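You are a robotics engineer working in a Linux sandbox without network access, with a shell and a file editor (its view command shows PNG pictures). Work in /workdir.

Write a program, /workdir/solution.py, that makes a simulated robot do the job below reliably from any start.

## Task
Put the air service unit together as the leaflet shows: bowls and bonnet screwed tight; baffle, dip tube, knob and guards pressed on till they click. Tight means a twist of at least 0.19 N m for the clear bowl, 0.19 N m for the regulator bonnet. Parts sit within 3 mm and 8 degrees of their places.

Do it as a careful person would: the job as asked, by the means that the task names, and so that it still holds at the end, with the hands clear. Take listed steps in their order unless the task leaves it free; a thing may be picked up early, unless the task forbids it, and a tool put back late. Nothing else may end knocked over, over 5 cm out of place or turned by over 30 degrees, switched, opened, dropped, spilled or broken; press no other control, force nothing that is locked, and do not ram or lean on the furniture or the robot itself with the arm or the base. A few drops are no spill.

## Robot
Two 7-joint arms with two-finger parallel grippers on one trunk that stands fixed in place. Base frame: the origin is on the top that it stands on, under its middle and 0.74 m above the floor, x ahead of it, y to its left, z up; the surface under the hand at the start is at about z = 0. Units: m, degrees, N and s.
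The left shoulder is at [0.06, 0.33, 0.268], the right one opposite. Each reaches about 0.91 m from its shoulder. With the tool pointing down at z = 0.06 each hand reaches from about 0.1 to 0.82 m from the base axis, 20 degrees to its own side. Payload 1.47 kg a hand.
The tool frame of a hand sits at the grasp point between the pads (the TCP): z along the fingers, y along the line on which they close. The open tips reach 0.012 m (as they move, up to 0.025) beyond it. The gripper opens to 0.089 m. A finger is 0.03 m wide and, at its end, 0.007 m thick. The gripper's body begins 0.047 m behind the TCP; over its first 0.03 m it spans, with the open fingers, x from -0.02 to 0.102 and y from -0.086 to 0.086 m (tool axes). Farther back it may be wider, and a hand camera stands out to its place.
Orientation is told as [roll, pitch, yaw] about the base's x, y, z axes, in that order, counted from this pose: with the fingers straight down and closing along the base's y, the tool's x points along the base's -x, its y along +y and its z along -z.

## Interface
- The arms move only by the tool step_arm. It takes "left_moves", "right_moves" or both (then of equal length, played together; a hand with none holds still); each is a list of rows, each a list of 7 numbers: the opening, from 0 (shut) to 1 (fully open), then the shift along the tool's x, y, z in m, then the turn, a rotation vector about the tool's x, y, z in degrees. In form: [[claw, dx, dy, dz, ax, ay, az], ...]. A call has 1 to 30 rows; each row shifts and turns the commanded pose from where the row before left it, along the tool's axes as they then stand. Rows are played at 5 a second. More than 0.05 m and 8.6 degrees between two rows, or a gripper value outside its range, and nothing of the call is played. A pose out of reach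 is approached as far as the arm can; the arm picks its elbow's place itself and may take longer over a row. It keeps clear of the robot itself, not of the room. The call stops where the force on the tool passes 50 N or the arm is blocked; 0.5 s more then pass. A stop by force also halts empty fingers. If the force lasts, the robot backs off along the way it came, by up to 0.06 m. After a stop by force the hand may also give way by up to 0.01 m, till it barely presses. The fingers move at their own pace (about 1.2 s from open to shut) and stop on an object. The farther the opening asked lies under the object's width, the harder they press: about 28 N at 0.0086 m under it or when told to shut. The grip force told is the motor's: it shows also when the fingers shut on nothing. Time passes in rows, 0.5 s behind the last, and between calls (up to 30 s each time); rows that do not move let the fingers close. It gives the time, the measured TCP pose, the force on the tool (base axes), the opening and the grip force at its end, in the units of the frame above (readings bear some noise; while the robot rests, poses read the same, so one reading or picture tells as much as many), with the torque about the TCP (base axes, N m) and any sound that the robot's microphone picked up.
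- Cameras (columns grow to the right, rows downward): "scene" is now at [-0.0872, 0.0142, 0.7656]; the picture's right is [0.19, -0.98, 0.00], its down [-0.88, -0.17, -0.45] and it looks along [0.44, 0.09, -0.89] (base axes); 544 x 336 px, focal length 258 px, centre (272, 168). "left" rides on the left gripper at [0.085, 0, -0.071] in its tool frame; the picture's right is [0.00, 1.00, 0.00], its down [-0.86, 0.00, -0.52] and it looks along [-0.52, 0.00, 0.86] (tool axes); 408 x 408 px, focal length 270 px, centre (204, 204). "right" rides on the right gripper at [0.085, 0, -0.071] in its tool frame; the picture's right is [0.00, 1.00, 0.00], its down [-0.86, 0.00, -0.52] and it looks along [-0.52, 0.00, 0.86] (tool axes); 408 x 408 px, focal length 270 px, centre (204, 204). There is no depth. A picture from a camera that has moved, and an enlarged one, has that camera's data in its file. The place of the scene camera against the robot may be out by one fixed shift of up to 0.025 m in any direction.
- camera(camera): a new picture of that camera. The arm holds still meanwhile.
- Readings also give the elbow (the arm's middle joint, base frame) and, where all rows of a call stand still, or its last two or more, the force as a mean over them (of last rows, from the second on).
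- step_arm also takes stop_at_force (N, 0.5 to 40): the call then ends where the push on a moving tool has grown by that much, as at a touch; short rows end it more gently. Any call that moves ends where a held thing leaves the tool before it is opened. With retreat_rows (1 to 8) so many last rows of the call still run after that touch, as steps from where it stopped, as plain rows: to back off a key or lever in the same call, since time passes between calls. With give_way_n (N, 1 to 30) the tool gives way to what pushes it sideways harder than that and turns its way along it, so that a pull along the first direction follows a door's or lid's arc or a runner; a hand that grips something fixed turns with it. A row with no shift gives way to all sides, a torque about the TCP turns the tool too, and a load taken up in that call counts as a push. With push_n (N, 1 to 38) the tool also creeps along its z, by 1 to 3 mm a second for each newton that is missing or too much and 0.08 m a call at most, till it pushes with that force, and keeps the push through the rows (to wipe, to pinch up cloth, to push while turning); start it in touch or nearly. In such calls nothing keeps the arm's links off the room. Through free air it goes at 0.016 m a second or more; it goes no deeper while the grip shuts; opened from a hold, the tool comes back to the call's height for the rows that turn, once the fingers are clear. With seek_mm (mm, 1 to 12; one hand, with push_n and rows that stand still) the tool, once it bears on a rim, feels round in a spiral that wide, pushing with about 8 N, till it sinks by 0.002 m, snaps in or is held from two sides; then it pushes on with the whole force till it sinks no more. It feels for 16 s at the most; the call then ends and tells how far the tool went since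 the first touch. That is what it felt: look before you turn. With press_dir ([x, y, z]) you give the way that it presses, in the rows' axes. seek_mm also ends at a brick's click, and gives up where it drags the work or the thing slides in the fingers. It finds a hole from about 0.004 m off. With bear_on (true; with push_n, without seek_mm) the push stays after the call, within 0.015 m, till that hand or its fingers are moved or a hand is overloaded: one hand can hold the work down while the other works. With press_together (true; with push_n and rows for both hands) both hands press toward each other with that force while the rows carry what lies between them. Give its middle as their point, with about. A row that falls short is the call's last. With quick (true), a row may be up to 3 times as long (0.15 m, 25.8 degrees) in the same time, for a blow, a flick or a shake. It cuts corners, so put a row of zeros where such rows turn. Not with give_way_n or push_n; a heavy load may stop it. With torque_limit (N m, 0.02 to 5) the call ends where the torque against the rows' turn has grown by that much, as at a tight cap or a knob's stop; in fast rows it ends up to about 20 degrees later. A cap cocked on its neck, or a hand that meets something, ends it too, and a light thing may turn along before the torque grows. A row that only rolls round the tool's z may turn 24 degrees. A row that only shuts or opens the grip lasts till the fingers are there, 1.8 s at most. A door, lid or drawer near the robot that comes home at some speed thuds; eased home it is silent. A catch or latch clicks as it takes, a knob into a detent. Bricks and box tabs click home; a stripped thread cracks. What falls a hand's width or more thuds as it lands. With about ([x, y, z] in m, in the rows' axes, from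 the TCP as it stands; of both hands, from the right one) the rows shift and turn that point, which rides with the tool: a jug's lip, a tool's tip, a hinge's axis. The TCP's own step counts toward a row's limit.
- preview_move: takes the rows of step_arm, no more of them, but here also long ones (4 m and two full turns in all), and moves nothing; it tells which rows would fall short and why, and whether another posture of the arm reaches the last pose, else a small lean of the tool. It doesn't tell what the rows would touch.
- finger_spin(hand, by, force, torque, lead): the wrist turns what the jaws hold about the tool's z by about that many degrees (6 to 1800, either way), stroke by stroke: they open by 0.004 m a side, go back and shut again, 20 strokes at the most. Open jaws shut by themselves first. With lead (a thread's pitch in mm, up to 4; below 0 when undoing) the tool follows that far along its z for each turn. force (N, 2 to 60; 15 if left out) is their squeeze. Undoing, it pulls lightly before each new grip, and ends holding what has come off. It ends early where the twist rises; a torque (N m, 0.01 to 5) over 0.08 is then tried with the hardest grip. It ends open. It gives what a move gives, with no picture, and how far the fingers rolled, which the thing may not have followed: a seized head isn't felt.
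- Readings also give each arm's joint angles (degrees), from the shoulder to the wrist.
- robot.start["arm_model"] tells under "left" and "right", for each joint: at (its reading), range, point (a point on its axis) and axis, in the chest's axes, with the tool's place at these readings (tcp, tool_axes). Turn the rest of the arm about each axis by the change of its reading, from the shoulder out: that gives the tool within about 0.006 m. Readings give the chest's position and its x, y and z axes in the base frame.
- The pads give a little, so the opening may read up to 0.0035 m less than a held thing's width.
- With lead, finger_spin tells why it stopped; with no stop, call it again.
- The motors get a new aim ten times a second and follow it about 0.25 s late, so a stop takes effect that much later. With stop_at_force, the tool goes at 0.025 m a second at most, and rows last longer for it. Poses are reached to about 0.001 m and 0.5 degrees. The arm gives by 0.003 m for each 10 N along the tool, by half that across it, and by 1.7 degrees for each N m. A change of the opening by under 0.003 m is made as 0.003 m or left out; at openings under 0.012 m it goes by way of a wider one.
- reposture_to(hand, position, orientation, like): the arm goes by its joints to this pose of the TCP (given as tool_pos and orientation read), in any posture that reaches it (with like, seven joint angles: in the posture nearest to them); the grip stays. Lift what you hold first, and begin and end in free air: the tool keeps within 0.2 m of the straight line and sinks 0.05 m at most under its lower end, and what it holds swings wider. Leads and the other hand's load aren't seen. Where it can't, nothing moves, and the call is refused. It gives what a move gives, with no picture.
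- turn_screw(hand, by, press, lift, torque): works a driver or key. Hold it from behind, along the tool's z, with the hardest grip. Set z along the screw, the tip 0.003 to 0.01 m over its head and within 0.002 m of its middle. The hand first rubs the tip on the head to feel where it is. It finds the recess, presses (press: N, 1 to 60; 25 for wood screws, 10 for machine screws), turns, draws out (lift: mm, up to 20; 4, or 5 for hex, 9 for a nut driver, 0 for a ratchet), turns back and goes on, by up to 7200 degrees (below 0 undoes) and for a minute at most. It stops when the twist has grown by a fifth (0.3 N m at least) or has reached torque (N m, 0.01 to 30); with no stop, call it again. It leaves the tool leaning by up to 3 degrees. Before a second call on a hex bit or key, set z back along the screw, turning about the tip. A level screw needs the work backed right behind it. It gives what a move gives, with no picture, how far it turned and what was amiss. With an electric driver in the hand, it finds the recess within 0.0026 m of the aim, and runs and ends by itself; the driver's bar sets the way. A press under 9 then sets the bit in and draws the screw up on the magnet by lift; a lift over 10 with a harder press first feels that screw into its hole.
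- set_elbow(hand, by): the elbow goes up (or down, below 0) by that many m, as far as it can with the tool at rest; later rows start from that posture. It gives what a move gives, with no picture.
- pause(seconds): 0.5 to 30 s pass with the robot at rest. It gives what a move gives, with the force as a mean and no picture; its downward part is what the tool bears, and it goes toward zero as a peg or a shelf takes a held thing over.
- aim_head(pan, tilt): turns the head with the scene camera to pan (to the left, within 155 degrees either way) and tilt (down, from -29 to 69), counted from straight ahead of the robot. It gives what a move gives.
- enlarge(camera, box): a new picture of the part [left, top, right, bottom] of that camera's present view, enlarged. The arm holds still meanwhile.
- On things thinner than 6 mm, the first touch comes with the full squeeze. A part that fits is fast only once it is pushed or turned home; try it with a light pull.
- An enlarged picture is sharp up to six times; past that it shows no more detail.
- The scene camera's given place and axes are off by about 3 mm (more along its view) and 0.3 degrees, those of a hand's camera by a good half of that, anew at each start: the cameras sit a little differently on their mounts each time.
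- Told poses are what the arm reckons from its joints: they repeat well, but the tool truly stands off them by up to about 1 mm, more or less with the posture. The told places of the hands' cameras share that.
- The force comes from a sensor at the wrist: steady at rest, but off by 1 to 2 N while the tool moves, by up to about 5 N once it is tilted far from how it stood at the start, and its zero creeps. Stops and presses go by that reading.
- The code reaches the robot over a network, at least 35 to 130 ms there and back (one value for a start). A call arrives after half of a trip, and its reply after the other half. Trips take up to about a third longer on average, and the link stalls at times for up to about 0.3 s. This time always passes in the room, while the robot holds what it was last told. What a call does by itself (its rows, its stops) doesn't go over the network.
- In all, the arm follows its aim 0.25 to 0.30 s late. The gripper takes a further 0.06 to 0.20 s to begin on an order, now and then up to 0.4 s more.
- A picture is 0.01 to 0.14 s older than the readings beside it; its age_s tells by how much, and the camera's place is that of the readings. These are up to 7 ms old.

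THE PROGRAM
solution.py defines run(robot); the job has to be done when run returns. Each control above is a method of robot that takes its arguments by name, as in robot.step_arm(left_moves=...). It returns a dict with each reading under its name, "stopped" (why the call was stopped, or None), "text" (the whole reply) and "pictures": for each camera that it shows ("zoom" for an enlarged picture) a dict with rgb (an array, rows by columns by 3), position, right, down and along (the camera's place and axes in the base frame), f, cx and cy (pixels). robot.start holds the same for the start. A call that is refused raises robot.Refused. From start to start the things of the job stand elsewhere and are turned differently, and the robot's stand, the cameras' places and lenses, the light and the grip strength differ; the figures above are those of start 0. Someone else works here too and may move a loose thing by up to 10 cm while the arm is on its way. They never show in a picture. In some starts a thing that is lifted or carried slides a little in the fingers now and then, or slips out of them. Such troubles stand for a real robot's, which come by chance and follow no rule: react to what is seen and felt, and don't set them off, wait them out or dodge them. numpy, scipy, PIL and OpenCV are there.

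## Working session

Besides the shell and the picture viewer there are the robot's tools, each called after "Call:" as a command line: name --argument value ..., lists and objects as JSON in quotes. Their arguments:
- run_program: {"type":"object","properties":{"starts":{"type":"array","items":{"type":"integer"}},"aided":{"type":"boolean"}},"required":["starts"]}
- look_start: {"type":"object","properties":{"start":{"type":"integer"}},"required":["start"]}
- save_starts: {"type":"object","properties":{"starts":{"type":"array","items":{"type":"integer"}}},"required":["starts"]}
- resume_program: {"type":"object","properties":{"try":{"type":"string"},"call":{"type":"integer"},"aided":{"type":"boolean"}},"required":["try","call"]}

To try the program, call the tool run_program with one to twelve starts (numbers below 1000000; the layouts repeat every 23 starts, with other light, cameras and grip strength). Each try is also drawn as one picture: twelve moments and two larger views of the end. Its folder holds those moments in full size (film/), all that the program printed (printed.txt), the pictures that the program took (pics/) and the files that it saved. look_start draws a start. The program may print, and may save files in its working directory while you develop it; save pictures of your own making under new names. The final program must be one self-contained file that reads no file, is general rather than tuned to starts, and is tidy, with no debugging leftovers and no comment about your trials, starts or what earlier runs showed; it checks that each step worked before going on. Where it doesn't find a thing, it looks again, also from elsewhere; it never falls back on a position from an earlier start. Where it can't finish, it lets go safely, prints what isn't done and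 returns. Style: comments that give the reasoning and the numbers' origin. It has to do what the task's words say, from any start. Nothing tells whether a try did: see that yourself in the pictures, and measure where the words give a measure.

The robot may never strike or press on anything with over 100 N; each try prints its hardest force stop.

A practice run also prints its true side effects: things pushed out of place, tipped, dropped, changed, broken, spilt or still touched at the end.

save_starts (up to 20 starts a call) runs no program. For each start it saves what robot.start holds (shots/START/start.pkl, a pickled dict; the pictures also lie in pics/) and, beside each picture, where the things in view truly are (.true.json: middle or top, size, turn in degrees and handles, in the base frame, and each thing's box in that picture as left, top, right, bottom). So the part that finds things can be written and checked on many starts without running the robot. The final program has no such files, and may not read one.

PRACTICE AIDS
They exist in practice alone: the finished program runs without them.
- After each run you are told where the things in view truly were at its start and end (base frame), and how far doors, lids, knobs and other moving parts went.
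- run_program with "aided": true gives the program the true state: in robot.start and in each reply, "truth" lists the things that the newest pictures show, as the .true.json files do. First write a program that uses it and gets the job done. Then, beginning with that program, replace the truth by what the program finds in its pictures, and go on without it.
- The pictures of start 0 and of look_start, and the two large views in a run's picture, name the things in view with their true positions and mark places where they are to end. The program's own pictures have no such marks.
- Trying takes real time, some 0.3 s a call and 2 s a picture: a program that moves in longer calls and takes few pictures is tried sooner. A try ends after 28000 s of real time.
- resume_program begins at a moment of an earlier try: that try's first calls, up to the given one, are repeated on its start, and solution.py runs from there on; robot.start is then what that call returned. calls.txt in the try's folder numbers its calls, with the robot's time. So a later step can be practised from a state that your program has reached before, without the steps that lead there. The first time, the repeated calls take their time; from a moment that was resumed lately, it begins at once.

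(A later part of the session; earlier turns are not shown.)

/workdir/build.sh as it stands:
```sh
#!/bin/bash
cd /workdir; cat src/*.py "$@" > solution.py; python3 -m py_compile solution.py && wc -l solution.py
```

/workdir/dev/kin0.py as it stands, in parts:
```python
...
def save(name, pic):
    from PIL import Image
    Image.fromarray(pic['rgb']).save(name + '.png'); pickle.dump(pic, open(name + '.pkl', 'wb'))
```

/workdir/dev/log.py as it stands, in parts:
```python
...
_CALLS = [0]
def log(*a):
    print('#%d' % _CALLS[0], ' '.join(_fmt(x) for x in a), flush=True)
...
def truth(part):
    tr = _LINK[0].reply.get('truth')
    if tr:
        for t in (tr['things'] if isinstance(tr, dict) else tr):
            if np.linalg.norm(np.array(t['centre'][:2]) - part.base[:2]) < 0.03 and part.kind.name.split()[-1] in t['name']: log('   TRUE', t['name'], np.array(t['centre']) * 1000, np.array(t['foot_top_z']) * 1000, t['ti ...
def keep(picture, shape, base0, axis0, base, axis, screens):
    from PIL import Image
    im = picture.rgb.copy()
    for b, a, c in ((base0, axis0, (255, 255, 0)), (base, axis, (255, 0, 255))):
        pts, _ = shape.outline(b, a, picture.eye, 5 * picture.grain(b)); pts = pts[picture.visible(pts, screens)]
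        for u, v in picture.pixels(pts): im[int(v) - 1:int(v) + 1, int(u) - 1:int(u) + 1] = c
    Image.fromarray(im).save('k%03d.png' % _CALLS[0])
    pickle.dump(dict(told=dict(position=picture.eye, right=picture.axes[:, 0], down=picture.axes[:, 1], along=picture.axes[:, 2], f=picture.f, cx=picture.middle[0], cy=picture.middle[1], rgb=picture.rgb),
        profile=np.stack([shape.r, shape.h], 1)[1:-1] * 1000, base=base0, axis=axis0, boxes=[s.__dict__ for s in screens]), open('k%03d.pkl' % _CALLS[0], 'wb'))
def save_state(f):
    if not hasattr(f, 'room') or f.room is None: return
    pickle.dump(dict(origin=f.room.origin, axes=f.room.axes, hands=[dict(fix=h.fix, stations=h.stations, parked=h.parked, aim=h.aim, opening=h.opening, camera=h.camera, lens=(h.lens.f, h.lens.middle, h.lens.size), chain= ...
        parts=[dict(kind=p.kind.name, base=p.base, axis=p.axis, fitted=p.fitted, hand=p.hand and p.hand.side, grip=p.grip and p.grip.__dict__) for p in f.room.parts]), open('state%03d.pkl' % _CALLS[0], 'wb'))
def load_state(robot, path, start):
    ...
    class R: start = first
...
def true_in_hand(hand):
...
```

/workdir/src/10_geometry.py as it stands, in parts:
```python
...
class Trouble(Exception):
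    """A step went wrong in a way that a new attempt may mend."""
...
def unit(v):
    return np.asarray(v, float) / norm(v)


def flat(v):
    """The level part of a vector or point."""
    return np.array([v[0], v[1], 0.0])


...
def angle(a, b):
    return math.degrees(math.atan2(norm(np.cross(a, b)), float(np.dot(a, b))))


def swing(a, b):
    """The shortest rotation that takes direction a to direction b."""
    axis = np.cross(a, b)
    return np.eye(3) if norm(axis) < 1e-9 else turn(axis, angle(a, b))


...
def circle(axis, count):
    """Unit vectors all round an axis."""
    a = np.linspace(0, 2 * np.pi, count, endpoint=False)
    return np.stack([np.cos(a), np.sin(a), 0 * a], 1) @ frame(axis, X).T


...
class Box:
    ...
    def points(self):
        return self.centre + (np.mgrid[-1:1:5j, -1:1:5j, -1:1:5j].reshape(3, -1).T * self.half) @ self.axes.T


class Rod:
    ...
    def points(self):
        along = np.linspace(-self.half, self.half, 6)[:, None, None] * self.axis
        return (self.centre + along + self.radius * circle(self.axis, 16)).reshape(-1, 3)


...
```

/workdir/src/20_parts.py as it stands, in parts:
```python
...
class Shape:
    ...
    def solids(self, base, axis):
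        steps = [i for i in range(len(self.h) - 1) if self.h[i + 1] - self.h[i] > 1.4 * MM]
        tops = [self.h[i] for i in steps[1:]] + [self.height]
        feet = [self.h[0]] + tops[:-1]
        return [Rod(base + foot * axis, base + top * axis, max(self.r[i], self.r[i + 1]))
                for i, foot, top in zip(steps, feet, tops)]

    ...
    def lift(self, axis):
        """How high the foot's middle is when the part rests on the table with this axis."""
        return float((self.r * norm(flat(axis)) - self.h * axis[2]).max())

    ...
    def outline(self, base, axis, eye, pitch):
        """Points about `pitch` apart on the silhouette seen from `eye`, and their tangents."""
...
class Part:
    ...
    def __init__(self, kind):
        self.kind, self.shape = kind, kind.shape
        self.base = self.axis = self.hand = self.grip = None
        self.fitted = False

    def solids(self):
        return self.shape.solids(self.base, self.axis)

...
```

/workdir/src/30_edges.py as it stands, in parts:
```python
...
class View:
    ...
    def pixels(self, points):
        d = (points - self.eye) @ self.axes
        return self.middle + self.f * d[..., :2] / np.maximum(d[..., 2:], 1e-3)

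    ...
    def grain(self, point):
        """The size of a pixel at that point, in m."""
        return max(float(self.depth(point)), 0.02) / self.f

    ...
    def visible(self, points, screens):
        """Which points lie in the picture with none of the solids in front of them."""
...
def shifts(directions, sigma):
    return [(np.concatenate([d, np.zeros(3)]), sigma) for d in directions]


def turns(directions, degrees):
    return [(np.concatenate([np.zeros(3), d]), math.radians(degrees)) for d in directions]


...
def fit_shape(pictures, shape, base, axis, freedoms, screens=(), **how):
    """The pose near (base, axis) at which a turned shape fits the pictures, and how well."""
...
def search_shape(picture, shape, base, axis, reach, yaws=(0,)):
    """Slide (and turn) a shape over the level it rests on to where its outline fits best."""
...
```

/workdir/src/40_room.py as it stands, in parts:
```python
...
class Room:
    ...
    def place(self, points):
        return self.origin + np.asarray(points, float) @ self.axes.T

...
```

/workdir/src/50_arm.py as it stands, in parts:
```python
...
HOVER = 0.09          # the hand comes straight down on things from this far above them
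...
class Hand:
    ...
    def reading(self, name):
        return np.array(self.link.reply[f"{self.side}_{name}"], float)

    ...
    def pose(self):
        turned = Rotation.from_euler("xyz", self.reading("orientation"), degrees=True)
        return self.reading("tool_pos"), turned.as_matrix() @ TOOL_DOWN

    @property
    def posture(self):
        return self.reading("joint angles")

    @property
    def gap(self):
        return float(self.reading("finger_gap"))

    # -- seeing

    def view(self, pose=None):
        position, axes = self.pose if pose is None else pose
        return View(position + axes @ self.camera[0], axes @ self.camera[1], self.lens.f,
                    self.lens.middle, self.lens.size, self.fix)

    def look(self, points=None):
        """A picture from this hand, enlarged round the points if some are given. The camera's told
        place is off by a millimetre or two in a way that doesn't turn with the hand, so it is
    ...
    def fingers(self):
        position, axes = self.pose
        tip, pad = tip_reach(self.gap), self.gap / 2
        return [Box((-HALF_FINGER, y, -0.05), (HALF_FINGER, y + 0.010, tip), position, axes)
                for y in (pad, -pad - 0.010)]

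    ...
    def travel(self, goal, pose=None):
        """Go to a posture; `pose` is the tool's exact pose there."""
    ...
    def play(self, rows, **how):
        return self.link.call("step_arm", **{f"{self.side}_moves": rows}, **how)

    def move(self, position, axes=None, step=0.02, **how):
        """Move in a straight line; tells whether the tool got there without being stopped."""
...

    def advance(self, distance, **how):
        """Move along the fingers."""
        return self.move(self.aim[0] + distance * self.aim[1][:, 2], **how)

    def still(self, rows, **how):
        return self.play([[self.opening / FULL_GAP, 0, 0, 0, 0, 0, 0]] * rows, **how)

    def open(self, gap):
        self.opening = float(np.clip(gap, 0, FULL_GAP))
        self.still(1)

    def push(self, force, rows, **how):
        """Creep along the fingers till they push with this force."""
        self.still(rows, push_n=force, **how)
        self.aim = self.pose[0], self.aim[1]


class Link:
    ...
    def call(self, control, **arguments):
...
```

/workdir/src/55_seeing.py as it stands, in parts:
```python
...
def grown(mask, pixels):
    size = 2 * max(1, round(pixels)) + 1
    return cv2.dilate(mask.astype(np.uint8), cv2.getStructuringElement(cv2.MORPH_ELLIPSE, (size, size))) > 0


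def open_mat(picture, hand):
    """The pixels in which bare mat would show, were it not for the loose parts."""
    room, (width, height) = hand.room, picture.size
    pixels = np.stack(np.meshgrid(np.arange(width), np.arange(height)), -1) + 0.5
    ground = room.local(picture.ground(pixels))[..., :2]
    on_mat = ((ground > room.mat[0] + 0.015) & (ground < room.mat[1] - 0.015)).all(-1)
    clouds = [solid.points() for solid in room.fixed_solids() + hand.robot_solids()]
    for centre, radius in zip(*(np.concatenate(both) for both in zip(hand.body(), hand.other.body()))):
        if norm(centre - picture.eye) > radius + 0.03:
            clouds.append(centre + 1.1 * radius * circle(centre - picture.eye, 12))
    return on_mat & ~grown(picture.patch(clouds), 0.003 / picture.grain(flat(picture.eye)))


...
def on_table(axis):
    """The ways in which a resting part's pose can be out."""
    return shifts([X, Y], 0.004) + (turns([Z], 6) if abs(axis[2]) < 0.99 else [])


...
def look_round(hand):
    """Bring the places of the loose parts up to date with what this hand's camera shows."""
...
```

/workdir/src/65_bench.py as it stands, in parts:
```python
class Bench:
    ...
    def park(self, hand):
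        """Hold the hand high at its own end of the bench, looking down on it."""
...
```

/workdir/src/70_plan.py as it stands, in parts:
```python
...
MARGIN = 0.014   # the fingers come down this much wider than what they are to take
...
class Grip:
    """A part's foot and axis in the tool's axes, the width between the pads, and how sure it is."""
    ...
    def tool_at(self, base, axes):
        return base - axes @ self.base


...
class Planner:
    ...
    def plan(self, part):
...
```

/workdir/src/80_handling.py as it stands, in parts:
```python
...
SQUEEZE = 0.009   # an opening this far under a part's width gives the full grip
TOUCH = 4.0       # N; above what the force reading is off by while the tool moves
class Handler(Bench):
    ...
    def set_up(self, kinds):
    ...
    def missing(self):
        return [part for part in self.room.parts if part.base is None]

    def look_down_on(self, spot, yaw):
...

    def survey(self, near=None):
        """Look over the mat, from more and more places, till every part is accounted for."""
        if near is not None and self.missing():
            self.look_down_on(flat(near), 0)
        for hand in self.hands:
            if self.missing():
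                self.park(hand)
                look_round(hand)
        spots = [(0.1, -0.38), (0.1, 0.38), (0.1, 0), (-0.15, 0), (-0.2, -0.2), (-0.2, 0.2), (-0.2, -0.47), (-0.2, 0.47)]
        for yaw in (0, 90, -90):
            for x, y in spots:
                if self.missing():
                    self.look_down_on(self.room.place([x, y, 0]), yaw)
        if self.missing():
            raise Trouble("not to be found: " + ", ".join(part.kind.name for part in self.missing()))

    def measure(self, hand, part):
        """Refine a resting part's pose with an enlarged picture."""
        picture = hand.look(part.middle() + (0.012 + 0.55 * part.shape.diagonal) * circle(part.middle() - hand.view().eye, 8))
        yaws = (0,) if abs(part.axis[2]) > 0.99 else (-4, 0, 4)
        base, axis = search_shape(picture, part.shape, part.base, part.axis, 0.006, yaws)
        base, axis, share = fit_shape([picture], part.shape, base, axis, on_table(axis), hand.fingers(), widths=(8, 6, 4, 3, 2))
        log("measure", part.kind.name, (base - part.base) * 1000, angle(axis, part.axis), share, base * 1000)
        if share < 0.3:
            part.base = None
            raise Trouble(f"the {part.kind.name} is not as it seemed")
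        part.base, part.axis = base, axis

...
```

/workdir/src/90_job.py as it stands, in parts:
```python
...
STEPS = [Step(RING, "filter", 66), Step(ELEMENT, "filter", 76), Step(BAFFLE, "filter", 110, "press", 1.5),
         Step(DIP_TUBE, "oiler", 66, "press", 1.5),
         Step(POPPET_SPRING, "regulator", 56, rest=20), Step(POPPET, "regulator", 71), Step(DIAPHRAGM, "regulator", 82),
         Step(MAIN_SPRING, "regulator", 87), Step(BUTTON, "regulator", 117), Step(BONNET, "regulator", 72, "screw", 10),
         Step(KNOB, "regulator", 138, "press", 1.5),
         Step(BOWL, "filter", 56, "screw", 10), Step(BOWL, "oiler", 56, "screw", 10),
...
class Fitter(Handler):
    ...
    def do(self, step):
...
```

Call:
run_program --starts '[1]' --aided true

```text
start 1: the program ran to its end; ended at 70 s after 85 calls; force stops 0; side effects: none; picture: runs/018_start1/film.png
truly, at the start (base frame, m): swirl ring middle [0.444, 0.126, 0.005], turned 136.0 degrees; filter element middle [0.231, 0.245, 0.017], turned -8.0 degrees; poppet spring middle [0.49, -0.34, 0.008], turned -66.0 degrees; brass poppet middle [0.368, -0.414, 0.009], turned 42.0 degrees; regulator diaphragm middle [0.261, 0.074, 0.01], turned 53.0 degrees; main spring middle [0.11, -0.014, 0.018], turned -66.0 degrees; spring button middle [0.423, -0.122, 0.006], turned -125.0 degrees; filter baffle middle [0.386, 0.337, 0.009], turned 111.0 degrees; clear bowl middle [0.419, 0.024, 0.022], turned 75.0 degrees; bowl guard middle [0.472, 0.22, 0.026], turned -63.0 degrees; clear bowl middle [0.234, -0.068, 0.022], turned -67.0 degrees; bowl guard middle [0.237, 0.17, 0.026], turned -128.0 degrees; regulator knob middle [0.431, -0.25, 0.011], turned -159.0 degrees; dip tube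 middle [0.427, -0.344, 0.009], turned -119.0 degrees; leaflet middle [0.627, -0.06, 0.133], turned -90.0 degrees
truly, at the end (base frame, m): swirl ring middle [0.384, 0.164, 0.005], turned 136.0 degrees; filter element middle [0.231, 0.245, 0.017], turned -8.0 degrees; poppet spring middle [0.49, -0.34, 0.008], turned -66.0 degrees; brass poppet middle [0.368, -0.414, 0.009], turned 42.0 degrees; regulator diaphragm middle [0.261, 0.074, 0.01], turned 53.0 degrees; main spring middle [0.11, -0.014, 0.018], turned -66.0 degrees; spring button middle [0.423, -0.122, 0.006], turned -125.0 degrees; filter baffle middle [0.386, 0.337, 0.009], turned 111.0 degrees; clear bowl middle [0.419, 0.024, 0.022], turned 75.0 degrees; bowl guard middle [0.472, 0.22, 0.026], turned -63.0 degrees; clear bowl middle [0.234, -0.068, 0.022], turned -67.0 degrees; bowl guard middle [0.237, 0.17, 0.026], turned -128.0 degrees; regulator bonnet middle [0.159, -0.473, 0.021], turned 174.0 degrees; regulator knob middle [0.431, -0.25, 0.011], turned -159.0 degrees; dip tube middle [0.427, -0.344, 0.009], turned -119.0 degrees; leaflet middle [0.627, -0.06, 0.133], turned -90.0 degrees
#1 unit 0.8511 [0.3545, -0.0801, -0.0094] [1.0, 0.0, 0.0] 0.9901
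#30 calibrate right 14 [1.82, -0.57, -2.3] [-0.1734, -0.0207, -0.0485] [347.92, -60.14, -0.19] [1.0, 0.0004, 0.0] 0.5419
#59 calibrate left 15 [1.31, -0.37, 0.14] [0.0743, -0.0506, -0.0184] [347.94, -59.58, 0.05] [1.0, -0.0017, 0.0] 0.6216
#62 identify [0.47, 0.2178, 0.01] 0.0454 0.9824 guard [0.4431, 0.206, 0.0256] [0.8938, 0.4485, 0.0] True
#63 identify [0.4442, 0.127, 0.01] 0.0247 0.9434 swirl ring [0.4438, 0.1264, 0.0] [0.0, 0.0, 1.0] True
#64 identify [0.4165, 0.0133, 0.01] 0.0644 0.9178 bowl [0.4058, -0.0231, 0.022] [0.2615, 0.9652, 0.0] True
#65 identify [0.387, 0.3356, 0.01] 0.0174 0.9711 baffle [0.3845, 0.3375, 0.0] [0.0, 0.0, 1.0] True
#66 identify [0.2646, 0.0772, 0.01] 0.0203 0.9773 diaphragm [0.2605, 0.0746, 0.0] [0.0, 0.0, 1.0] True
#67 identify [0.2252, 0.1667, 0.01] 0.0538 0.9725 guard [0.2635, 0.1535, 0.0256] [-0.8469, 0.5317, 0.0] True
#68 identify [0.2231, -0.0756, 0.01] 0.0608 0.8342 bowl [0.212, -0.022, 0.022] [0.4423, -0.8969, 0.0] True
#69 identify [0.2239, 0.2435, 0.01] 0.0276 0.9714 filter element [0.2305, 0.245, 0.0] [0.0, 0.0, 1.0] True
#70 identify [0.1095, -0.0295, 0.01] 0.0256 0 None None None False
#71 identify [-0.004, -0.1107, 0.01] 0.0631 0 None None None False
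#73 identify [0.4885, -0.3403, 0.01] 0.0108 0.8346 poppet spring [0.49, -0.3408, -0.0] [0.0, 0.0, 1.0] True
#74 identify [0.4313, -0.2487, 0.01] 0.0274 0.9501 knob [0.4313, -0.2506, -0.0] [0.0, 0.0, 1.0] True
#75 identify [0.4287, -0.3415, 0.01] 0.0368 0.9182 dip tube [0.4416, -0.3182, 0.0111] [-0.4789, -0.8751, -0.0698] True
#76 identify [0.4236, -0.126, 0.01] 0.0206 0.9430 spring button [0.4236, -0.1236, -0.0] [0.0, 0.0, 1.0] True
#77 identify [0.3679, -0.4144, 0.01] 0.0119 0.8425 poppet [0.3679, -0.4148, 0.0] [0.0, 0.0, 1.0] True
#78 identify [0.1628, -0.4772, 0.01] 0.0471 0.8828 bonnet [0.1964, -0.4781, 0.0275] [-0.9836, 0.0893, -0.1564] True
#79 identify [0.1032, -0.0068, 0.01] 0.0363 0.9139 main spring [0.1109, -0.0162, 0.0] [0.0, 0.0, 1.0] True
#79 plan swirl ring left 0.0913 0 None [0.0, 0.0, 27.12] 34.0000 [27.94, 2.68, 0.0, 133.69, -0.0, 43.63, -2.06]
#83 measure swirl ring [0.1783, -0.4177, 0.0] 0.0000 0.7232 [443.94, 126.02, 0.0]
#85 measure swirl ring [-1.12, -3.72, 0.0] 0.0000 0.0513 [442.82, 122.29, 0.0]
#85 TROUBLE the swirl ring is not as it seemed
```

```bash
cd /workdir && python3 - <<'E'
p='src/20_parts.py'; s=open(p).read()
s=s.replace('''        self.base = self.axis = self.hand = self.grip = None
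        self.fitted = False
''','''        self.base = self.axis = self.hand = self.grip = self.last_seen = None
        self.fitted = False

    def lose(self):
        """Forget where it is, but for a hint where to look first."""
        self.last_seen, self.base = self.base, None
        if self.hand:
            self.last_seen = self.hand.pose[0]
            self.hand.part = self.hand = None
''')
open(p,'w').write(s)

p='src/55_seeing.py'; s=open(p).read()
s=s.replace('''            part.base = None
    if all''','''            part.lose()
    if all''')
s=s.replace('''    return on_mat & ~grown(''','''    clouds += [solid.points() for each in (hand, hand.other) if each.part for solid in each.part.shape.solids(*each.held())]
    return on_mat & ~grown(''')
open(p,'w').write(s)

p='src/50_arm.py'; s=open(p).read()
s=s.replace('''    # -- seeing
''','''    def held(self):
        """Where the held part's foot is, and its axis."""
        position, axes = self.pose
        return position + axes @ self.part.grip.base, axes @ self.part.grip.axis

    # -- seeing
''')
s=s.replace('''    def advance(self, distance, **how):
        """Move along the fingers."""
        return self.move(self.aim[0] + distance * self.aim[1][:, 2], **how)
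''','''    def rise(self, by=HOVER):
        return self.move(self.aim[0] + by * Z, step=0.015)
''')
open(p,'w').write(s)

p='src/80_handling.py'; s=open(p).read()
a=s.index("    def survey(self"); 
s=s[:a]+'''    def survey(self):
        """Look over the mat, from more and more places, till every part is accounted for."""
        for part in self.room.parts:
            if part.base is None and part.last_seen is not None:
                self.look_down_on(flat(part.last_seen), 0)
        for hand in self.hands:
            if self.missing():
                self.park(hand)
                look_round(hand)
        spots = [(0.1, -0.38), (0.1, 0.38), (0.1, 0), (-0.15, 0), (-0.2, -0.2), (-0.2, 0.2), (-0.2, -0.47), (-0.2, 0.47)]
        for yaw in (0, 90, -90):
            for x, y in spots:
                if self.missing():
                    self.look_down_on(self.room.place([x, y, 0]), yaw)
        if self.missing():
            raise Trouble("not to be found: " + ", ".join(part.kind.name for part in self.missing()))

    def make_sure(self, hand):
        """See that the parts round the hand still lie where they did."""
        places = [part.base for part in self.room.parts]
        look_round(hand)
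        if any(part.base is not place for part, place in zip(self.room.parts, places)):
            raise Trouble("things have moved")

    def measure(self, hand, part):
        """Refine a resting part's pose with an enlarged picture."""
        picture = hand.look(part.middle() + (0.012 + 0.55 * part.shape.diagonal) * circle(part.middle() - hand.view().eye, 8))
        yaws = (0,) if abs(part.axis[2]) > 0.99 else (-4, 0, 4)
        base, axis = search_shape(picture, part.shape, part.base, part.axis, 0.006, yaws)
        base, axis, share = fit_shape([picture], part.shape, base, axis, on_table(axis), hand.fingers(), widths=(8, 6, 4, 3, 2))
        log("measure", part.kind.name, (base - part.base) * 1000, angle(axis, part.axis), share, base * 1000)
        if share < 0.3:
            raise Trouble(f"the {part.kind.name} is not where it was")
        part.base, part.axis = base, axis

    # -- taking and putting down

    def take(self, part, pick):
        hand, grip, axes = pick.hand, pick.grip, pick.axes
        self.park(hand.other)
        hand.open(grip.gap + MARGIN)
        part.base, part.axis = pick.end
        above = grip.tool_at(part.base, axes) + HOVER * Z
        hand.travel(pick.posture, (above, axes))
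        self.make_sure(hand)
        try:
            for rise in (0.035, 0):
                self.measure(hand, part)
                if abs(part.axis[2]) < 0.99:
                    axes = swing(flat(axes @ grip.axis), flat(part.axis)) @ axes
                if not hand.move(grip.tool_at(part.base, axes) + rise * Z, axes, step=0.005, stop_at_force=TOUCH):
                    raise Trouble(f"the fingers met something on the way to the {part.kind.name}")
            hand.open(grip.gap - SQUEEZE)
            log("gripped", part.kind.name, hand.gap * 1000, grip.gap * 1000, hand.reading("grip_force"), (hand.pose[0] - hand.aim[0]) * 1000, hand.reading("force"))
            if not -0.005 < hand.gap - grip.gap < 0.002:
                raise Trouble(f"the fingers did not close on the {part.kind.name} as they should")
        except Trouble:
            part.lose()
            hand.open(grip.gap + MARGIN)
            hand.rise(above[2] - hand.aim[0][2])
            raise
        position, axes = hand.pose
        part.grip = Grip((part.base - position) @ axes * [1, 0, 1], grip.axis, grip.gap)
        hand.part, part.hand = part, hand
        self.check_grip(hand)
        hand.rise()
        self.check_grip(hand)

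    def check_grip(self, hand):
        """See how the part sits in the fingers now."""
        part, (position, axes) = hand.part, hand.pose
        if hand.gap < part.grip.gap - 0.005:
            part.lose()
            raise Trouble(f"the {part.kind.name} slipped out of the fingers")
        base, axis = hand.held()
        middle = base + axis * part.shape.height / 2
        picture = hand.look(middle + (0.008 + 0.55 * part.shape.diagonal) * circle(middle - hand.view().eye, 8))
        freedoms = shifts([axes[:, 1]], 0.0003) + shifts(axes.T[::2], 0.002) + turns([axes[:, 1]], 3)
        base, axis, share = fit_shape([picture], part.shape, base, axis, freedoms, hand.fingers(), widths=(10, 7, 5, 3, 2))
        log("in hand", part.kind.name, ((base - position) @ axes - part.grip.base) * 1000, angle(axis @ axes, part.grip.axis), share, hand.gap * 1000, true_in_hand(hand))
        keep(picture, part, hand, base, axis)

    def let_go(self, hand):
        """Open the fingers round the held part and rise from it."""
        part = hand.part
        part.base, part.axis = hand.held()
        hand.open(part.grip.gap + MARGIN)
        hand.part = part.hand = None
        hand.rise()

    def put_down(self, hand, lean):
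        part = hand.part
        ways = self.planner.put_down(part, hand, part.grip, lean, hand.pose[0])
        if not ways:
            raise Trouble(f"there is no spot for the {part.kind.name}")
        position, axes, posture = ways[0]
        hand.travel(posture, (position + HOVER * Z, axes))
        self.check_grip(hand)
        self.make_sure(hand)
        hand.move(position + 0.015 * Z, step=0.005, stop_at_force=TOUCH)
        hand.move(position - 0.004 * Z, step=0.002, stop_at_force=TOUCH)
        log("put down", part.kind.name, (hand.pose[0] - position) * 1000, hand.reading("force"))
        self.let_go(hand)
        tilt = min(part.kind.rests, key=lambda rest: abs(rest - angle(part.axis, Z)))
        part.axis = Z if tilt == 0 else unit(flat(part.axis)) * math.sin(math.radians(tilt)) + Z * math.cos(math.radians(tilt))
        part.base = flat(part.base) + part.shape.lift(part.axis) * Z

    def fetch(self, part):
        """Get the part to hang upright from a hand; returns the hand."""
        for _ in range(4):
            self.survey()
            pick = self.planner.plan(part)
            log("plan", part.kind.name, pick.hand.side, pick.cost, pick.lean, pick.lean_down, pick.grip.base * 1000, pick.grip.gap * 1000, pick.posture)
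            self.take(part, pick)
            if pick.lean_down is None:
                return pick.hand
            self.put_down(pick.hand, pick.lean_down)
        raise Trouble(f"the {part.kind.name} won't stand up")


'''
open(p,'w').write(s)
p='dev/log.py'; s=open(p).read()
a=s.index("def keep("); b=s.index("def save_state")
s=s[:a]+'''def keep(picture, part, hand, base, axis):
    from PIL import Image
    im = picture.rgb.copy(); shape = part.shape; screens = hand.fingers()
    for b, a, c in ((*hand.held(), (255, 255, 0)), (base, axis, (255, 0, 255))):
        pts, _ = shape.outline(b, a, picture.eye, 5 * picture.grain(b)); pts = pts[picture.visible(pts, screens)]
        for u, v in picture.pixels(pts): im[int(v) - 1:int(v) + 1, int(u) - 1:int(u) + 1] = c
    Image.fromarray(im).save('k%03d.png' % _CALLS[0])
    pos, ax = hand.pose; R = ax.T @ picture.axes
    pickle.dump(dict(told=dict(position=(picture.eye - pos) @ ax, right=R[:, 0], down=R[:, 1], along=R[:, 2], f=picture.f, cx=picture.middle[0], cy=picture.middle[1], rgb=picture.rgb),
        kind=part.kind.name, grip=part.grip.__dict__, gap=hand.gap, true=true_in_hand(hand), pose=hand.pose), open('k%03d.pkl' % _CALLS[0], 'wb'))
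'''+s[b:]
open(p,'w').write(s)
E
cat > dev/e7.py <<'E'
def run(robot):
    f=Fitter(robot)
    f.set_up([s.kind for s in STEPS])
    for s in STEPS:
        save_state(f)
        for k in range(4):
            try:
                f.do(s); break
            except Trouble as t:
                log('TROUBLE',t)
                for h in f.hands:
                    if h.part and h.gap<h.part.grip.gap-0.005: h.part.lose()
                if any(h.part for h in f.hands): return save_state(f)
        else: return
E
./build.sh dev/log.py dev/e7.py
```

```text
1757 solution.py
```

Call:
run_program --starts '[1]' --aided true

```text
start 1: the program ran to its end; ended at 514 s after 371 calls; force stops 0; side effects: su bonnet is still touched; picture: runs/019_start1/film.png
truly, at the start (base frame, m): swirl ring middle [0.444, 0.126, 0.005], turned 136.0 degrees; filter element middle [0.231, 0.245, 0.017], turned -8.0 degrees; poppet spring middle [0.49, -0.34, 0.008], turned -66.0 degrees; brass poppet middle [0.368, -0.414, 0.009], turned 42.0 degrees; regulator diaphragm middle [0.261, 0.074, 0.01], turned 53.0 degrees; main spring middle [0.11, -0.014, 0.018], turned -66.0 degrees; spring button middle [0.423, -0.122, 0.006], turned -125.0 degrees; filter baffle middle [0.386, 0.337, 0.009], turned 111.0 degrees; clear bowl middle [0.419, 0.024, 0.022], turned 75.0 degrees; bowl guard middle [0.472, 0.22, 0.026], turned -63.0 degrees; clear bowl middle [0.234, -0.068, 0.022], turned -67.0 degrees; bowl guard middle [0.237, 0.17, 0.026], turned -128.0 degrees; regulator knob middle [0.431, -0.25, 0.011], turned -159.0 degrees; dip tube middle [0.427, -0.344, 0.009], turned -119.0 degrees; leaflet middle [0.627, -0.06, 0.133], turned -90.0 degrees
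truly, at the end (base frame, m): swirl ring middle [0.348, 0.028, 0.071], turned 136.0 degrees; filter element middle [0.348, 0.028, 0.093], turned -53.0 degrees; regulator diaphragm middle [0.348, -0.06, 0.092], turned 43.0 degrees; main spring middle [0.348, -0.06, 0.105], turned 34.0 degrees; spring button middle [0.348, -0.059, 0.123], turned -107.0 degrees; filter baffle middle [0.348, 0.028, 0.119], turned 111.0 degrees; clear bowl middle [0.419, 0.024, 0.022], turned 75.0 degrees; bowl guard middle [0.472, 0.22, 0.026], turned -63.0 degrees; clear bowl middle [0.234, -0.068, 0.022], turned -67.0 degrees; bowl guard middle [0.237, 0.17, 0.026], turned -128.0 degrees; regulator bonnet middle [0.348, -0.06, 0.116], turned 159.0 degrees; regulator knob middle [0.431, -0.25, 0.011], turned -159.0 degrees; dip tube middle [0.348, -0.148, 0.096], turned 139.0 degrees; leaflet middle [0.627, -0.06, 0.133], turned -90.0 degrees
[-0.25, 0.08, -0.04]
#317    TRUE spring button [348.0, -59.0, 123.0] [117.0, 128.0] 0 -107.0000
#317 plan bonnet right 0.8931 -30 -30 [6.67, 0.0, 7.01] 50.0000 [-32.66, -22.71, 0.0, 156.75, -13.88, 73.57, -20.18]
#322 measure bonnet [0.1259, -0.0012, 0.0] 0.9764 0.7747 [196.7, -477.71, 27.51]
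#324 measure bonnet [-0.2047, 0.0017, 0.0] 0.2401 0.8986 [196.5, -477.7, 27.51]
#326 gripped bonnet 49.9000 50.0000 22.6 [-0.2355, -0.0529, -0.5132] [0.2, 0.0, 0.1]
#327 in hand bonnet [0.5761, 0.0177, 0.0546] 4.9851 0.9290 49.9000 TRUE [0.1, -0.3, 0.7] tilt 100/99
#329 in hand bonnet [0.387, 0.0057, 0.118] 4.0101 0.9617 49.9000 TRUE [0.0, 0.0, 0.7] tilt 100/99
#331 in hand bonnet [0.1815, 0.0057, 0.2686] 3.4519 0.9365 49.9000 TRUE [-0.3, 0.3, 0.4] tilt 100/99
#334    ~ step_arm 458.1000 [0.2273, -0.4828, 0.0364] F [0.2, -0.1, 0.6] gap 0.0499 row 10 (right hand): FORCE []
#334 put down bonnet [-1.23, -0.68, -0.06] [0.2, -0.1, 0.6]
#336 plan bonnet right 2.1349 -30 69 [-46.47, 0.0, 32.1] 35.0000 [-82.56, -36.9, 0.0, 169.26, 30.98, 63.78, 49.52]
#340 measure bonnet [-2.56, 2.26, 0.0] 1.4513 0.7600 [226.91, -479.29, 27.51]
#342 measure bonnet [1.0084, 0.6693, 0.0] 0.0243 0.7835 [227.92, -478.62, 27.51]
#344 gripped bonnet 34.3000 35.0000 21.7 [-0.6242, -0.5737, 0.0294] [-0.2, -0.5, 0.3]
#345 in hand bonnet [-1.88, -0.03, 0.73] 0.5710 0.7114 34.3000 TRUE [0.6, -0.5, 0.4] tilt 100/99
#347 in hand bonnet [-2.06, -0.08, 0.85] 0.9149 0.7575 34.3000 TRUE [0.8, -0.7, -0.1] tilt 100/99
#349 in hand bonnet [-4.29, -0.13, 1.92] 2.9875 0.7379 34.3000 TRUE [1.2, -0.2, 0.7] tilt 1/0
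#352    ~ step_arm 486.1000 [0.2513, -0.5598, 0.0556] F [0.3, 0.2, 0.5] gap 0.0343 row 10 (right hand): FORCE []
#352 put down bonnet [-0.2138, -0.1931, -0.2109] [0.3, 0.2, 0.5]
#354 plan bonnet right 0.2322 0 None [0.0, 0.0, 59.04] 35.0000 [-52.17, -30.16, 0.0, 158.57, -0.0, 51.59, 142.83]
#359 measure bonnet [-0.7574, 0.4388, 0.0] 0.0000 0.7644 [237.36, -559.18, 0.0]
#361 measure bonnet [0.1688, -0.1622, 0.0] 0.0000 0.8102 [237.53, -559.35, 0.0]
#363 gripped bonnet 34.8000 35.0000 22.7 [-1.03, 0.55, -0.84] [-0.1, 0.1, 0.2]
#364 in hand bonnet [0.1901, 0.0625, 0.2285] 1.1305 0.6698 34.8000 TRUE [-0.4, 0.1, 0.0] tilt 0/0
#366 in hand bonnet [0.1875, -0.0153, -0.075] 0.6301 0.7882 34.8000 TRUE [-0.3, 0.3, 0.1] tilt 0/0
#368 in hand bonnet [0.2711, 0.046, -0.17] 0.5810 0.7105 34.8000 TRUE [0.0, 0.3, 0.0] tilt 0/0
#371 lowered bonnet [0.05, 0.2, 7.14] [3.8, 2.2, -3.4] [-0.06, 0.06, -0.01]
#371 TROUBLE stop
```

```bash
cd /workdir && grep -v "measure\|plan \|identify\|gripped\|FORCE" runs/019_start1/printed.txt | cut -c1-200 | head -90
```

```text
#1 unit 0.8511 [0.3545, -0.0801, -0.0094] [1.0, 0.0, 0.0] 0.9901
#30 calibrate right 14 [2.02, -0.46, -2.43] [-0.1486, -0.0754, -0.077] [347.95, -60.19, -0.24] [1.0, 0.0003, 0.0] 0.4876
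#59 calibrate left 15 [1.01, -0.23, 0.01] [0.127, -0.0053, 0.0728] [347.97, -59.55, 0.07] [1.0, -0.0005, 0.0] 0.5354
#87 in hand swirl ring [0.1198, 0.0436, -0.6571] 1.4030 0.8944 33.7000 TRUE [0.6, 0.8, 0.0] tilt 0/0
#89 in hand swirl ring [0.0299, 0.0727, -0.5846] 1.3101 0.9040 33.7000 TRUE [0.2, 0.3, 0.0] tilt 0/0
#92 in hand swirl ring [0.0046, 0.1071, -0.533] 1.4917 0.9064 33.7000 TRUE [-0.3, 0.1, 0.5] tilt 0/0
#95 lowered swirl ring [0.065, -0.3856, 0.1347] [0.2, 0.5, 0.6] [-0.07, 0.02, -0.01]
#98    TRUE swirl ring [348.0, 28.0, 71.0] [66.0, 76.0] 0 136.0000
#109 in hand filter element [0.0633, 0.0287, 0.1375] 0.6984 0.9404 26.0000 TRUE [-0.5, 0.1, 0.0] tilt 0/0
#111 in hand filter element [-0.0822, -0.0016, 0.2656] 0.3349 0.9498 26.0000 TRUE [0.1, 0.5, -0.6] tilt 0/0
#113 in hand filter element [-0.2786, 0.0387, 0.2827] 0.2080 0.9587 26.0000 TRUE [0.3, 0.3, -0.3] tilt 0/0
#115 lowered filter element [0.0395, 0.3469, 0.2378] [-0.3, -0.3, 0.3] [0.01, -0.02, 0.0]
#118    TRUE filter element [348.0, 28.0, 93.0] [76.0, 110.0] 0 -53.0000
#128 in hand baffle [-0.7081, 0.0821, 0.6256] 0.5323 0.9355 18.0000 TRUE [0.7, 0.9, -0.5] tilt 0/0
#130 in hand baffle [-0.7309, 0.0669, 0.7019] 0.1930 0.9202 18.0000 TRUE [0.1, 0.5, 0.1] tilt 0/0
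#132 in hand baffle [-0.8095, 0.0798, 0.7374] 0.3715 0.9255 18.0000 TRUE [-0.5, 0.4, -0.3] tilt 0/0
#134 lowered baffle [0.27, -0.37, 1.74] [0.2, 0.5, 0.5] [-0.03, 0.04, -0.02]
#139 touch [0.3806, 0.3476, 0.4761]
#140 press 10 [0.2806, 0.3476, 0.2761] [-1.1, 1.8, 10.1] [0.4, 0.0, -135.1]
#141 press 14 [0.1806, 0.3476, 0.1761] [-0.9, 2.7, 13.3] [0.5, 0.0, -135.0]
#142    ~ step_arm 158.5000 [0.3481, 0.0292, 0.1513] F [-1.2, 1.9, 17.8] gap 0.0000  ['heard: snap']
#142 press 18 [0.1806, 0.2476, -0.7239] [-1.2, 1.9, 17.8] [0.8, 0.0, -135.1]
#144    TRUE filter baffle [348.0, 28.0, 119.0] [110.0, 127.0] 0 111.0000
#154 in hand dip tube [-0.0956, 0.2379, 0.048] 0.6485 0.8608 14.1000 TRUE [0.1, -0.1, -0.2] tilt 94/94
#156 in hand dip tube [-0.9714, 0.1671, 0.8252] 0.3605 0.8113 14.1000 TRUE [-0.2, 0.4, -0.4] tilt 93/94
#159 in hand dip tube [-1.2, 0.13, 1.32] 0.3950 0.8491 14.1000 TRUE [-0.3, 0.0, 0.0] tilt 1/0
#162 put down dip tube [0.0168, -0.2949, -0.0143] [0.2, -0.5, 0.1]
#173 in hand dip tube [-0.72, 0.11, 1.03] 0.4447 0.8410 14.1000 TRUE [0.0, 0.1, 0.0] tilt 0/0
#175 in hand dip tube [-0.639, 0.1259, 0.8474] 0.3358 0.8226 14.1000 TRUE [0.0, -0.2, -0.1] tilt 0/0
#177 in hand dip tube [-0.5318, 0.2195, 0.8462] 0.3996 0.9245 14.1000 TRUE [0.6, 0.1, 0.6] tilt 0/0
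#179 lowered dip tube [-0.04, 0.27, 1.44] [0.0, -0.2, 0.7] [0.04, 0.01, 0.0]
#184 touch [0.0742, 0.6938, 0.9792]
#185 press 10 [1.57, 1.09, 0.58] [-1.1, -0.8, 9.3] [-0.5, -0.1, 120.1]
#186    ~ step_arm 224.1000 [0.3489, -0.1474, 0.1502] F [-3.2, -1.3, 13.5] gap 0.0000  ['heard: snap']
#186 press 14 [0.97, 1.29, -0.52] [-3.2, -1.3, 13.5] [-0.5, -0.1, 120.1]
#188    TRUE dip tube [348.0, -148.0, 96.0] [66.0, 126.0] 0 139.0000
#196 TROUBLE the poppet spring is not where it was
#208 in hand poppet spring [-1.11, 0.09, 2.09] 5.8923 0.8150 14.7000 TRUE [0.2, 0.2, -0.5] tilt 0/0
#210 in hand poppet spring [-1.63, 0.08, 2.58] 5.7637 0.8789 14.7000 TRUE [-0.1, 0.0, 0.2] tilt 0/0
#213 in hand poppet spring [-1.4, 0.08, 2.21] 5.8833 0.8398 14.7000 TRUE [-0.6, 0.4, -0.4] tilt 0/0
#215 lowered poppet spring [0.15, 0.34, 19.34] [-0.2, -0.4, 0.4] [0.03, 0.01, -0.01]
#218    TRUE poppet spring [347.0, -60.0, 64.0] [56.0, 71.0] 0 30.0000
#227 in hand poppet [-0.6752, 0.0221, 0.3075] 1.0808 0.9114 5.9000 TRUE [-0.1, -0.5, 0.0] tilt 0/0
#229 in hand poppet [-1.04, 0.05, 0.8] 0.8069 0.8846 5.9000 TRUE [-0.2, -0.3, -0.5] tilt 0/0
#232 in hand poppet [-0.9963, 0.0448, 0.6298] 1.2518 0.7945 5.9000 TRUE [-0.2, 0.1, -0.6] tilt 0/0
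#234 lowered poppet [0.2976, -0.0062, 0.0392] [-0.1, -0.4, 0.4] [0.05, 0.01, -0.01]
#237    TRUE brass poppet [348.0, -60.0, 80.0] [71.0, 89.0] 0 57.0000
#247 in hand diaphragm [-0.3342, 0.0324, 0.6223] 2.6100 0.2947 10.3000 TRUE [0.5, 0.0, -0.5] tilt 0/0
#249 in hand diaphragm [-0.6678, 0.0071, 0.8763] 2.1768 0.2447 10.3000 TRUE [0.0, 0.2, -0.3] tilt 0/0
#252 in hand diaphragm [0.1158, 0.086, 0.5064] 4.1968 0.3670 10.3000 TRUE [0.0, 0.4, -0.1] tilt 0/0
#254 lowered diaphragm [0.37, 0.55, 4.74] [-0.2, -0.5, 0.6] [0.06, -0.01, 0.0]
#255 sought diaphragm [-1.03, 1.35, 0.14] [-0.8, -0.6, 1.3] [0.05, 0.04, 0.0]
#258    TRUE regulator diaphragm [347.0, -59.0, 92.0] [82.0, 101.0] 0 39.0000
#267 in hand main spring [-1.25, 0.08, 2.55] 4.3099 0.8282 20.9000 TRUE [0.0, 0.0, 0.0] tilt 0/0
#269 in hand main spring [-1.68, 0.11, 2.62] 2.5793 0.8754 20.9000 TRUE [-0.2, 0.5, 0.6] tilt 0/0
#272 in hand main spring [-1.42, 0.04, 2.57] 3.2871 0.8279 20.9000 TRUE [0.4, 0.3, 0.7] tilt 0/0
#275 put down main spring [-0.0102, -0.0302, -0.0734] [-0.1, -0.4, 0.7]
#287 in hand main spring [-2.49, 0.11, 2.62] 2.0780 0.8312 20.9000 TRUE [-0.9, 0.4, 0.0] tilt 0/0
#289 in hand main spring [-2.21, 0.06, 2.53] 2.2472 0.7310 20.9000 TRUE [-0.8, 0.1, -0.7] tilt 0/0
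#291 in hand main spring [-2.38, 0.1, 2.49] 1.9337 0.7687 20.9000 TRUE [-1.0, 0.3, -0.7] tilt 0/0
#293 lowered main spring [-0.24, -0.19, 11.43] [-0.1, 0.3, -0.2] [-0.05, -0.04, 0.0]
#294    ~ step_arm 386.4000 [0.3478, -0.0591, 0.1234] F [-0.1, -0.1, 8.2] gap 0.0205  ['the left tool went since the first touch: [0.0001, 0.0009, -0.0021]']
#294 sought main spring [0.36, 0.31, -3.07] [-0.1, -0.1, 8.2] [-0.03, 0.07, 0.04]
#297    TRUE main spring [348.0, -60.0, 105.0] [87.0, 123.0] 0 33.0000
#306 in hand spring button [-0.0394, 0.0734, -0.3341] 0.8991 0.8893 26.0000 TRUE [-0.4, 1.1, -0.5] tilt 0/0
#308 in hand spring button [0.041, 0.0809, -0.433] 0.8312 0.9475 26.0000 TRUE [0.3, 0.2, 0.3] tilt 0/0
#311 in hand spring button [-0.2457, 0.1023, -0.1337] 1.2612 0.9069 26.0000 TRUE [-0.4, 0.2, -0.1] tilt 0/0
#313 lowered spring button [0.18, -0.15, 4.34] [-0.2, 1.1, 0.1] [-0.11, -0.01, 0.0]
#314    ~ step_arm 424.9000 [0.3485, -0.0565, 0.143] F [-3.6, -3.6, 7.7] gap 0.0260  ['the left tool went since the first touch: [0.0008, 0.0035, -0.0008]']
#314 sought spring button [1.18, 3.05, -1.26] [-3.6, -3.6, 7.7] [-0.25, 0.08, -0.04]
#317    TRUE spring button [348.0, -59.0, 123.0] [117.0, 128.0] 0 -107.0000
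#327 in hand bonnet [0.5761, 0.0177, 0.0546] 4.9851 0.9290 49.9000 TRUE [0.1, -0.3, 0.7] tilt 100/99
#329 in hand bonnet [0.387, 0.0057, 0.118] 4.0101 0.9617 49.9000 TRUE [0.0, 0.0, 0.7] tilt 100/99
#331 in hand bonnet [0.1815, 0.0057, 0.2686] 3.4519 0.9365 49.9000 TRUE [-0.3, 0.3, 0.4] tilt 100/99
#334 put down bonnet [-1.23, -0.68, -0.06] [0.2, -0.1, 0.6]
#345 in hand bonnet [-1.88, -0.03, 0.73] 0.5710 0.7114 34.3000 TRUE [0.6, -0.5, 0.4] tilt 100/99
#347 in hand bonnet [-2.06, -0.08, 0.85] 0.9149 0.7575 34.3000 TRUE [0.8, -0.7, -0.1] tilt 100/99
#349 in hand bonnet [-4.29, -0.13, 1.92] 2.9875 0.7379 34.3000 TRUE [1.2, -0.2, 0.7] tilt 1/0
#352 put down bonnet [-0.2138, -0.1931, -0.2109] [0.3, 0.2, 0.5]
#364 in hand bonnet [0.1901, 0.0625, 0.2285] 1.1305 0.6698 34.8000 TRUE [-0.4, 0.1, 0.0] tilt 0/0
#366 in hand bonnet [0.1875, -0.0153, -0.075] 0.6301 0.7882 34.8000 TRUE [-0.3, 0.3, 0.1] tilt 0/0
#368 in hand bonnet [0.2711, 0.046, -0.17] 0.5810 0.7105 34.8000 TRUE [0.0, 0.3, 0.0] tilt 0/0
#371 lowered bonnet [0.05, 0.2, 7.14] [3.8, 2.2, -3.4] [-0.06, 0.06, -0.01]
#371 TROUBLE stop
```

```bash
cd /workdir && cat > dev/e11.py <<'E'
def run(robot):
    f=load_state(robot,'019_start1/state371',1)
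    hand=[h for h in f.hands if h.part][0]; part=hand.part
    home=part.grip.tool_at(hand.stations['regulator']+0.072*Z,hand.aim[1])
    def tr(tag):
        part.base=hand.pose[0]; hand.look(); log(tag,(hand.pose[0]-home)*1000,hand.reading('force'),hand.reading('moment'),hand.posture[6],hand.gap*1000); truth(part)
    hand.still(3); tr('still')
    hand.push(6,8,give_way_n=2); tr('push')
    for k in range(8):
        r=f.link.call('finger_spin',hand=hand.side,by=360,lead=1.5,torque=0.25,force=20); tr('spin')
        if r['stopped']: break
E
./build.sh dev/log.py dev/e11.py
```

```text
1754 solution.py
```

Call:
resume_program --try "019_start1" --call 371 --aided true

```text
start 1: the program ran to its end; ended at 613 s after 10 calls; force stops 0; side effects: none; picture: runs/020_start1/film.png
truly, at the start (base frame, m): swirl ring middle [0.444, 0.126, 0.005], turned 136.0 degrees; filter element middle [0.231, 0.245, 0.017], turned -8.0 degrees; poppet spring middle [0.49, -0.34, 0.008], turned -66.0 degrees; brass poppet middle [0.368, -0.414, 0.009], turned 42.0 degrees; regulator diaphragm middle [0.261, 0.074, 0.01], turned 53.0 degrees; main spring middle [0.11, -0.014, 0.018], turned -66.0 degrees; spring button middle [0.423, -0.122, 0.006], turned -125.0 degrees; filter baffle middle [0.386, 0.337, 0.009], turned 111.0 degrees; clear bowl middle [0.419, 0.024, 0.022], turned 75.0 degrees; bowl guard middle [0.472, 0.22, 0.026], turned -63.0 degrees; clear bowl middle [0.234, -0.068, 0.022], turned -67.0 degrees; bowl guard middle [0.237, 0.17, 0.026], turned -128.0 degrees; regulator knob middle [0.431, -0.25, 0.011], turned -159.0 degrees; dip tube middle [0.427, -0.344, 0.009], turned -119.0 degrees; leaflet middle [0.627, -0.06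, 0.133], turned -90.0 degrees
truly, at the end (base frame, m): swirl ring middle [0.348, 0.028, 0.071], turned 136.0 degrees; filter element middle [0.348, 0.028, 0.093], turned -53.0 degrees; spring button middle [0.348, -0.059, 0.123], turned -107.0 degrees; filter baffle middle [0.348, 0.028, 0.119], turned 111.0 degrees; clear bowl middle [0.419, 0.024, 0.022], turned 75.0 degrees; bowl guard middle [0.472, 0.22, 0.026], turned -63.0 degrees; clear bowl middle [0.234, -0.068, 0.022], turned -67.0 degrees; bowl guard middle [0.237, 0.17, 0.026], turned -128.0 degrees; regulator bonnet middle [0.348, -0.06, 0.11], turned 165.0 degrees; regulator knob middle [0.431, -0.25, 0.011], turned -159.0 degrees; dip tube middle [0.348, -0.148, 0.096], turned 139.0 degrees; leaflet middle [0.627, -0.06, 0.133], turned -90.0 degrees
#373 still [0.25, 0.3, 6.64] [0.5, 0.5, -2.8] [-0.01, 0.02, -0.02] 87.6000 34.8000
#373    TRUE regulator bonnet [348.0, -60.0, 116.0] [78.0, 154.0] 0 159.0000
#375 push [0.25, 0.2, 6.64] [0.6, 0.6, 5.3] [-0.15, 0.18, -0.02] 87.6000 34.8000
#375    TRUE regulator bonnet [348.0, -60.0, 116.0] [78.0, 154.0] 0 159.0000
#376    ~ finger_spin 546.2000 [0.3482, -0.0599, 0.1353] F [0.1, -0.2, 0.1] gap 0.0532  ['fingers rolled: 360.0', 'strokes: 3']
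#377 spin [-0.55, 1.1, 5.34] [0.1, -0.2, 0.1] [0.02, 0.03, -0.01] 86.1000 53.2000
#377    TRUE regulator bonnet [348.0, -60.0, 114.0] [76.0, 152.0] 0 159.0000
#378    ~ finger_spin 575.7000 [0.3477, -0.0601, 0.1339] F [0.1, -0.2, 0.1] gap 0.0519  ['fingers rolled: 360.0', 'strokes: 3']
#379 spin [-1.05, 0.9, 3.94] [0.1, -0.2, 0.1] [0.01, 0.04, -0.01] 84.3000 51.9000
#379    TRUE regulator bonnet [348.0, -60.0, 112.0] [74.0, 150.0] 0 160.0000
#380    ~ finger_spin 613.3000 [0.3483, -0.06, 0.1316] F [0.1, -0.3, 0.2] gap 0.0528 the twist at the wrist rose to the torque asked for ['fingers rolled: 318.0', 'strokes: 4', 'stopped: the twist at the wrist rose to the torque asked for']
#381 spin [-0.45, 1.0, 1.64] [0.1, -0.3, 0.2] [0.03, 0.04, -0.01] 20.7000 52.8000
#381    TRUE regulator bonnet [348.0, -60.0, 110.0] [72.0, 148.0] 0 165.0000
```

```bash
cd /workdir && cat > dev/e12.py <<'E'
def run(robot):
    f=load_state(robot,'019_start1/state371',1); _CALLS[0]=381
    hand=[h for h in f.hands if h.part][0]; part=hand.part
    def tr(tag):
        part.base=hand.pose[0]; r=robot.camera(camera=hand.side)
        t=[t for t in (r['truth']['things'] if isinstance(r['truth'],dict) else r['truth']) if 'bonnet' in t['name']][0]
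        log(tag,hand.reading('moment'),hand.posture[6],hand.gap*1000,t['yaw'],t['centre'][2])
    hand.open(0); hand.still(3); tr('grip')
    for k in range(9):
        hand.play([[0,0,0,0,0,0,0.7]]+[[0]*7]*3); tr('roll')
    for k in range(9):
        hand.play([[0,0,0,0,0,0,-0.7]]+[[0]*7]*3); tr('back')
    for tq in (0.3,0.4,0.55,0.75,1.0,1.5):
        r=f.link.call('finger_spin',hand=hand.side,by=60,lead=2,torque=tq,force=20); tr('spin %s'%tq)
        if r.get('heard'): break
E
./build.sh dev/log.py dev/e12.py
```

```text
1758 solution.py
```

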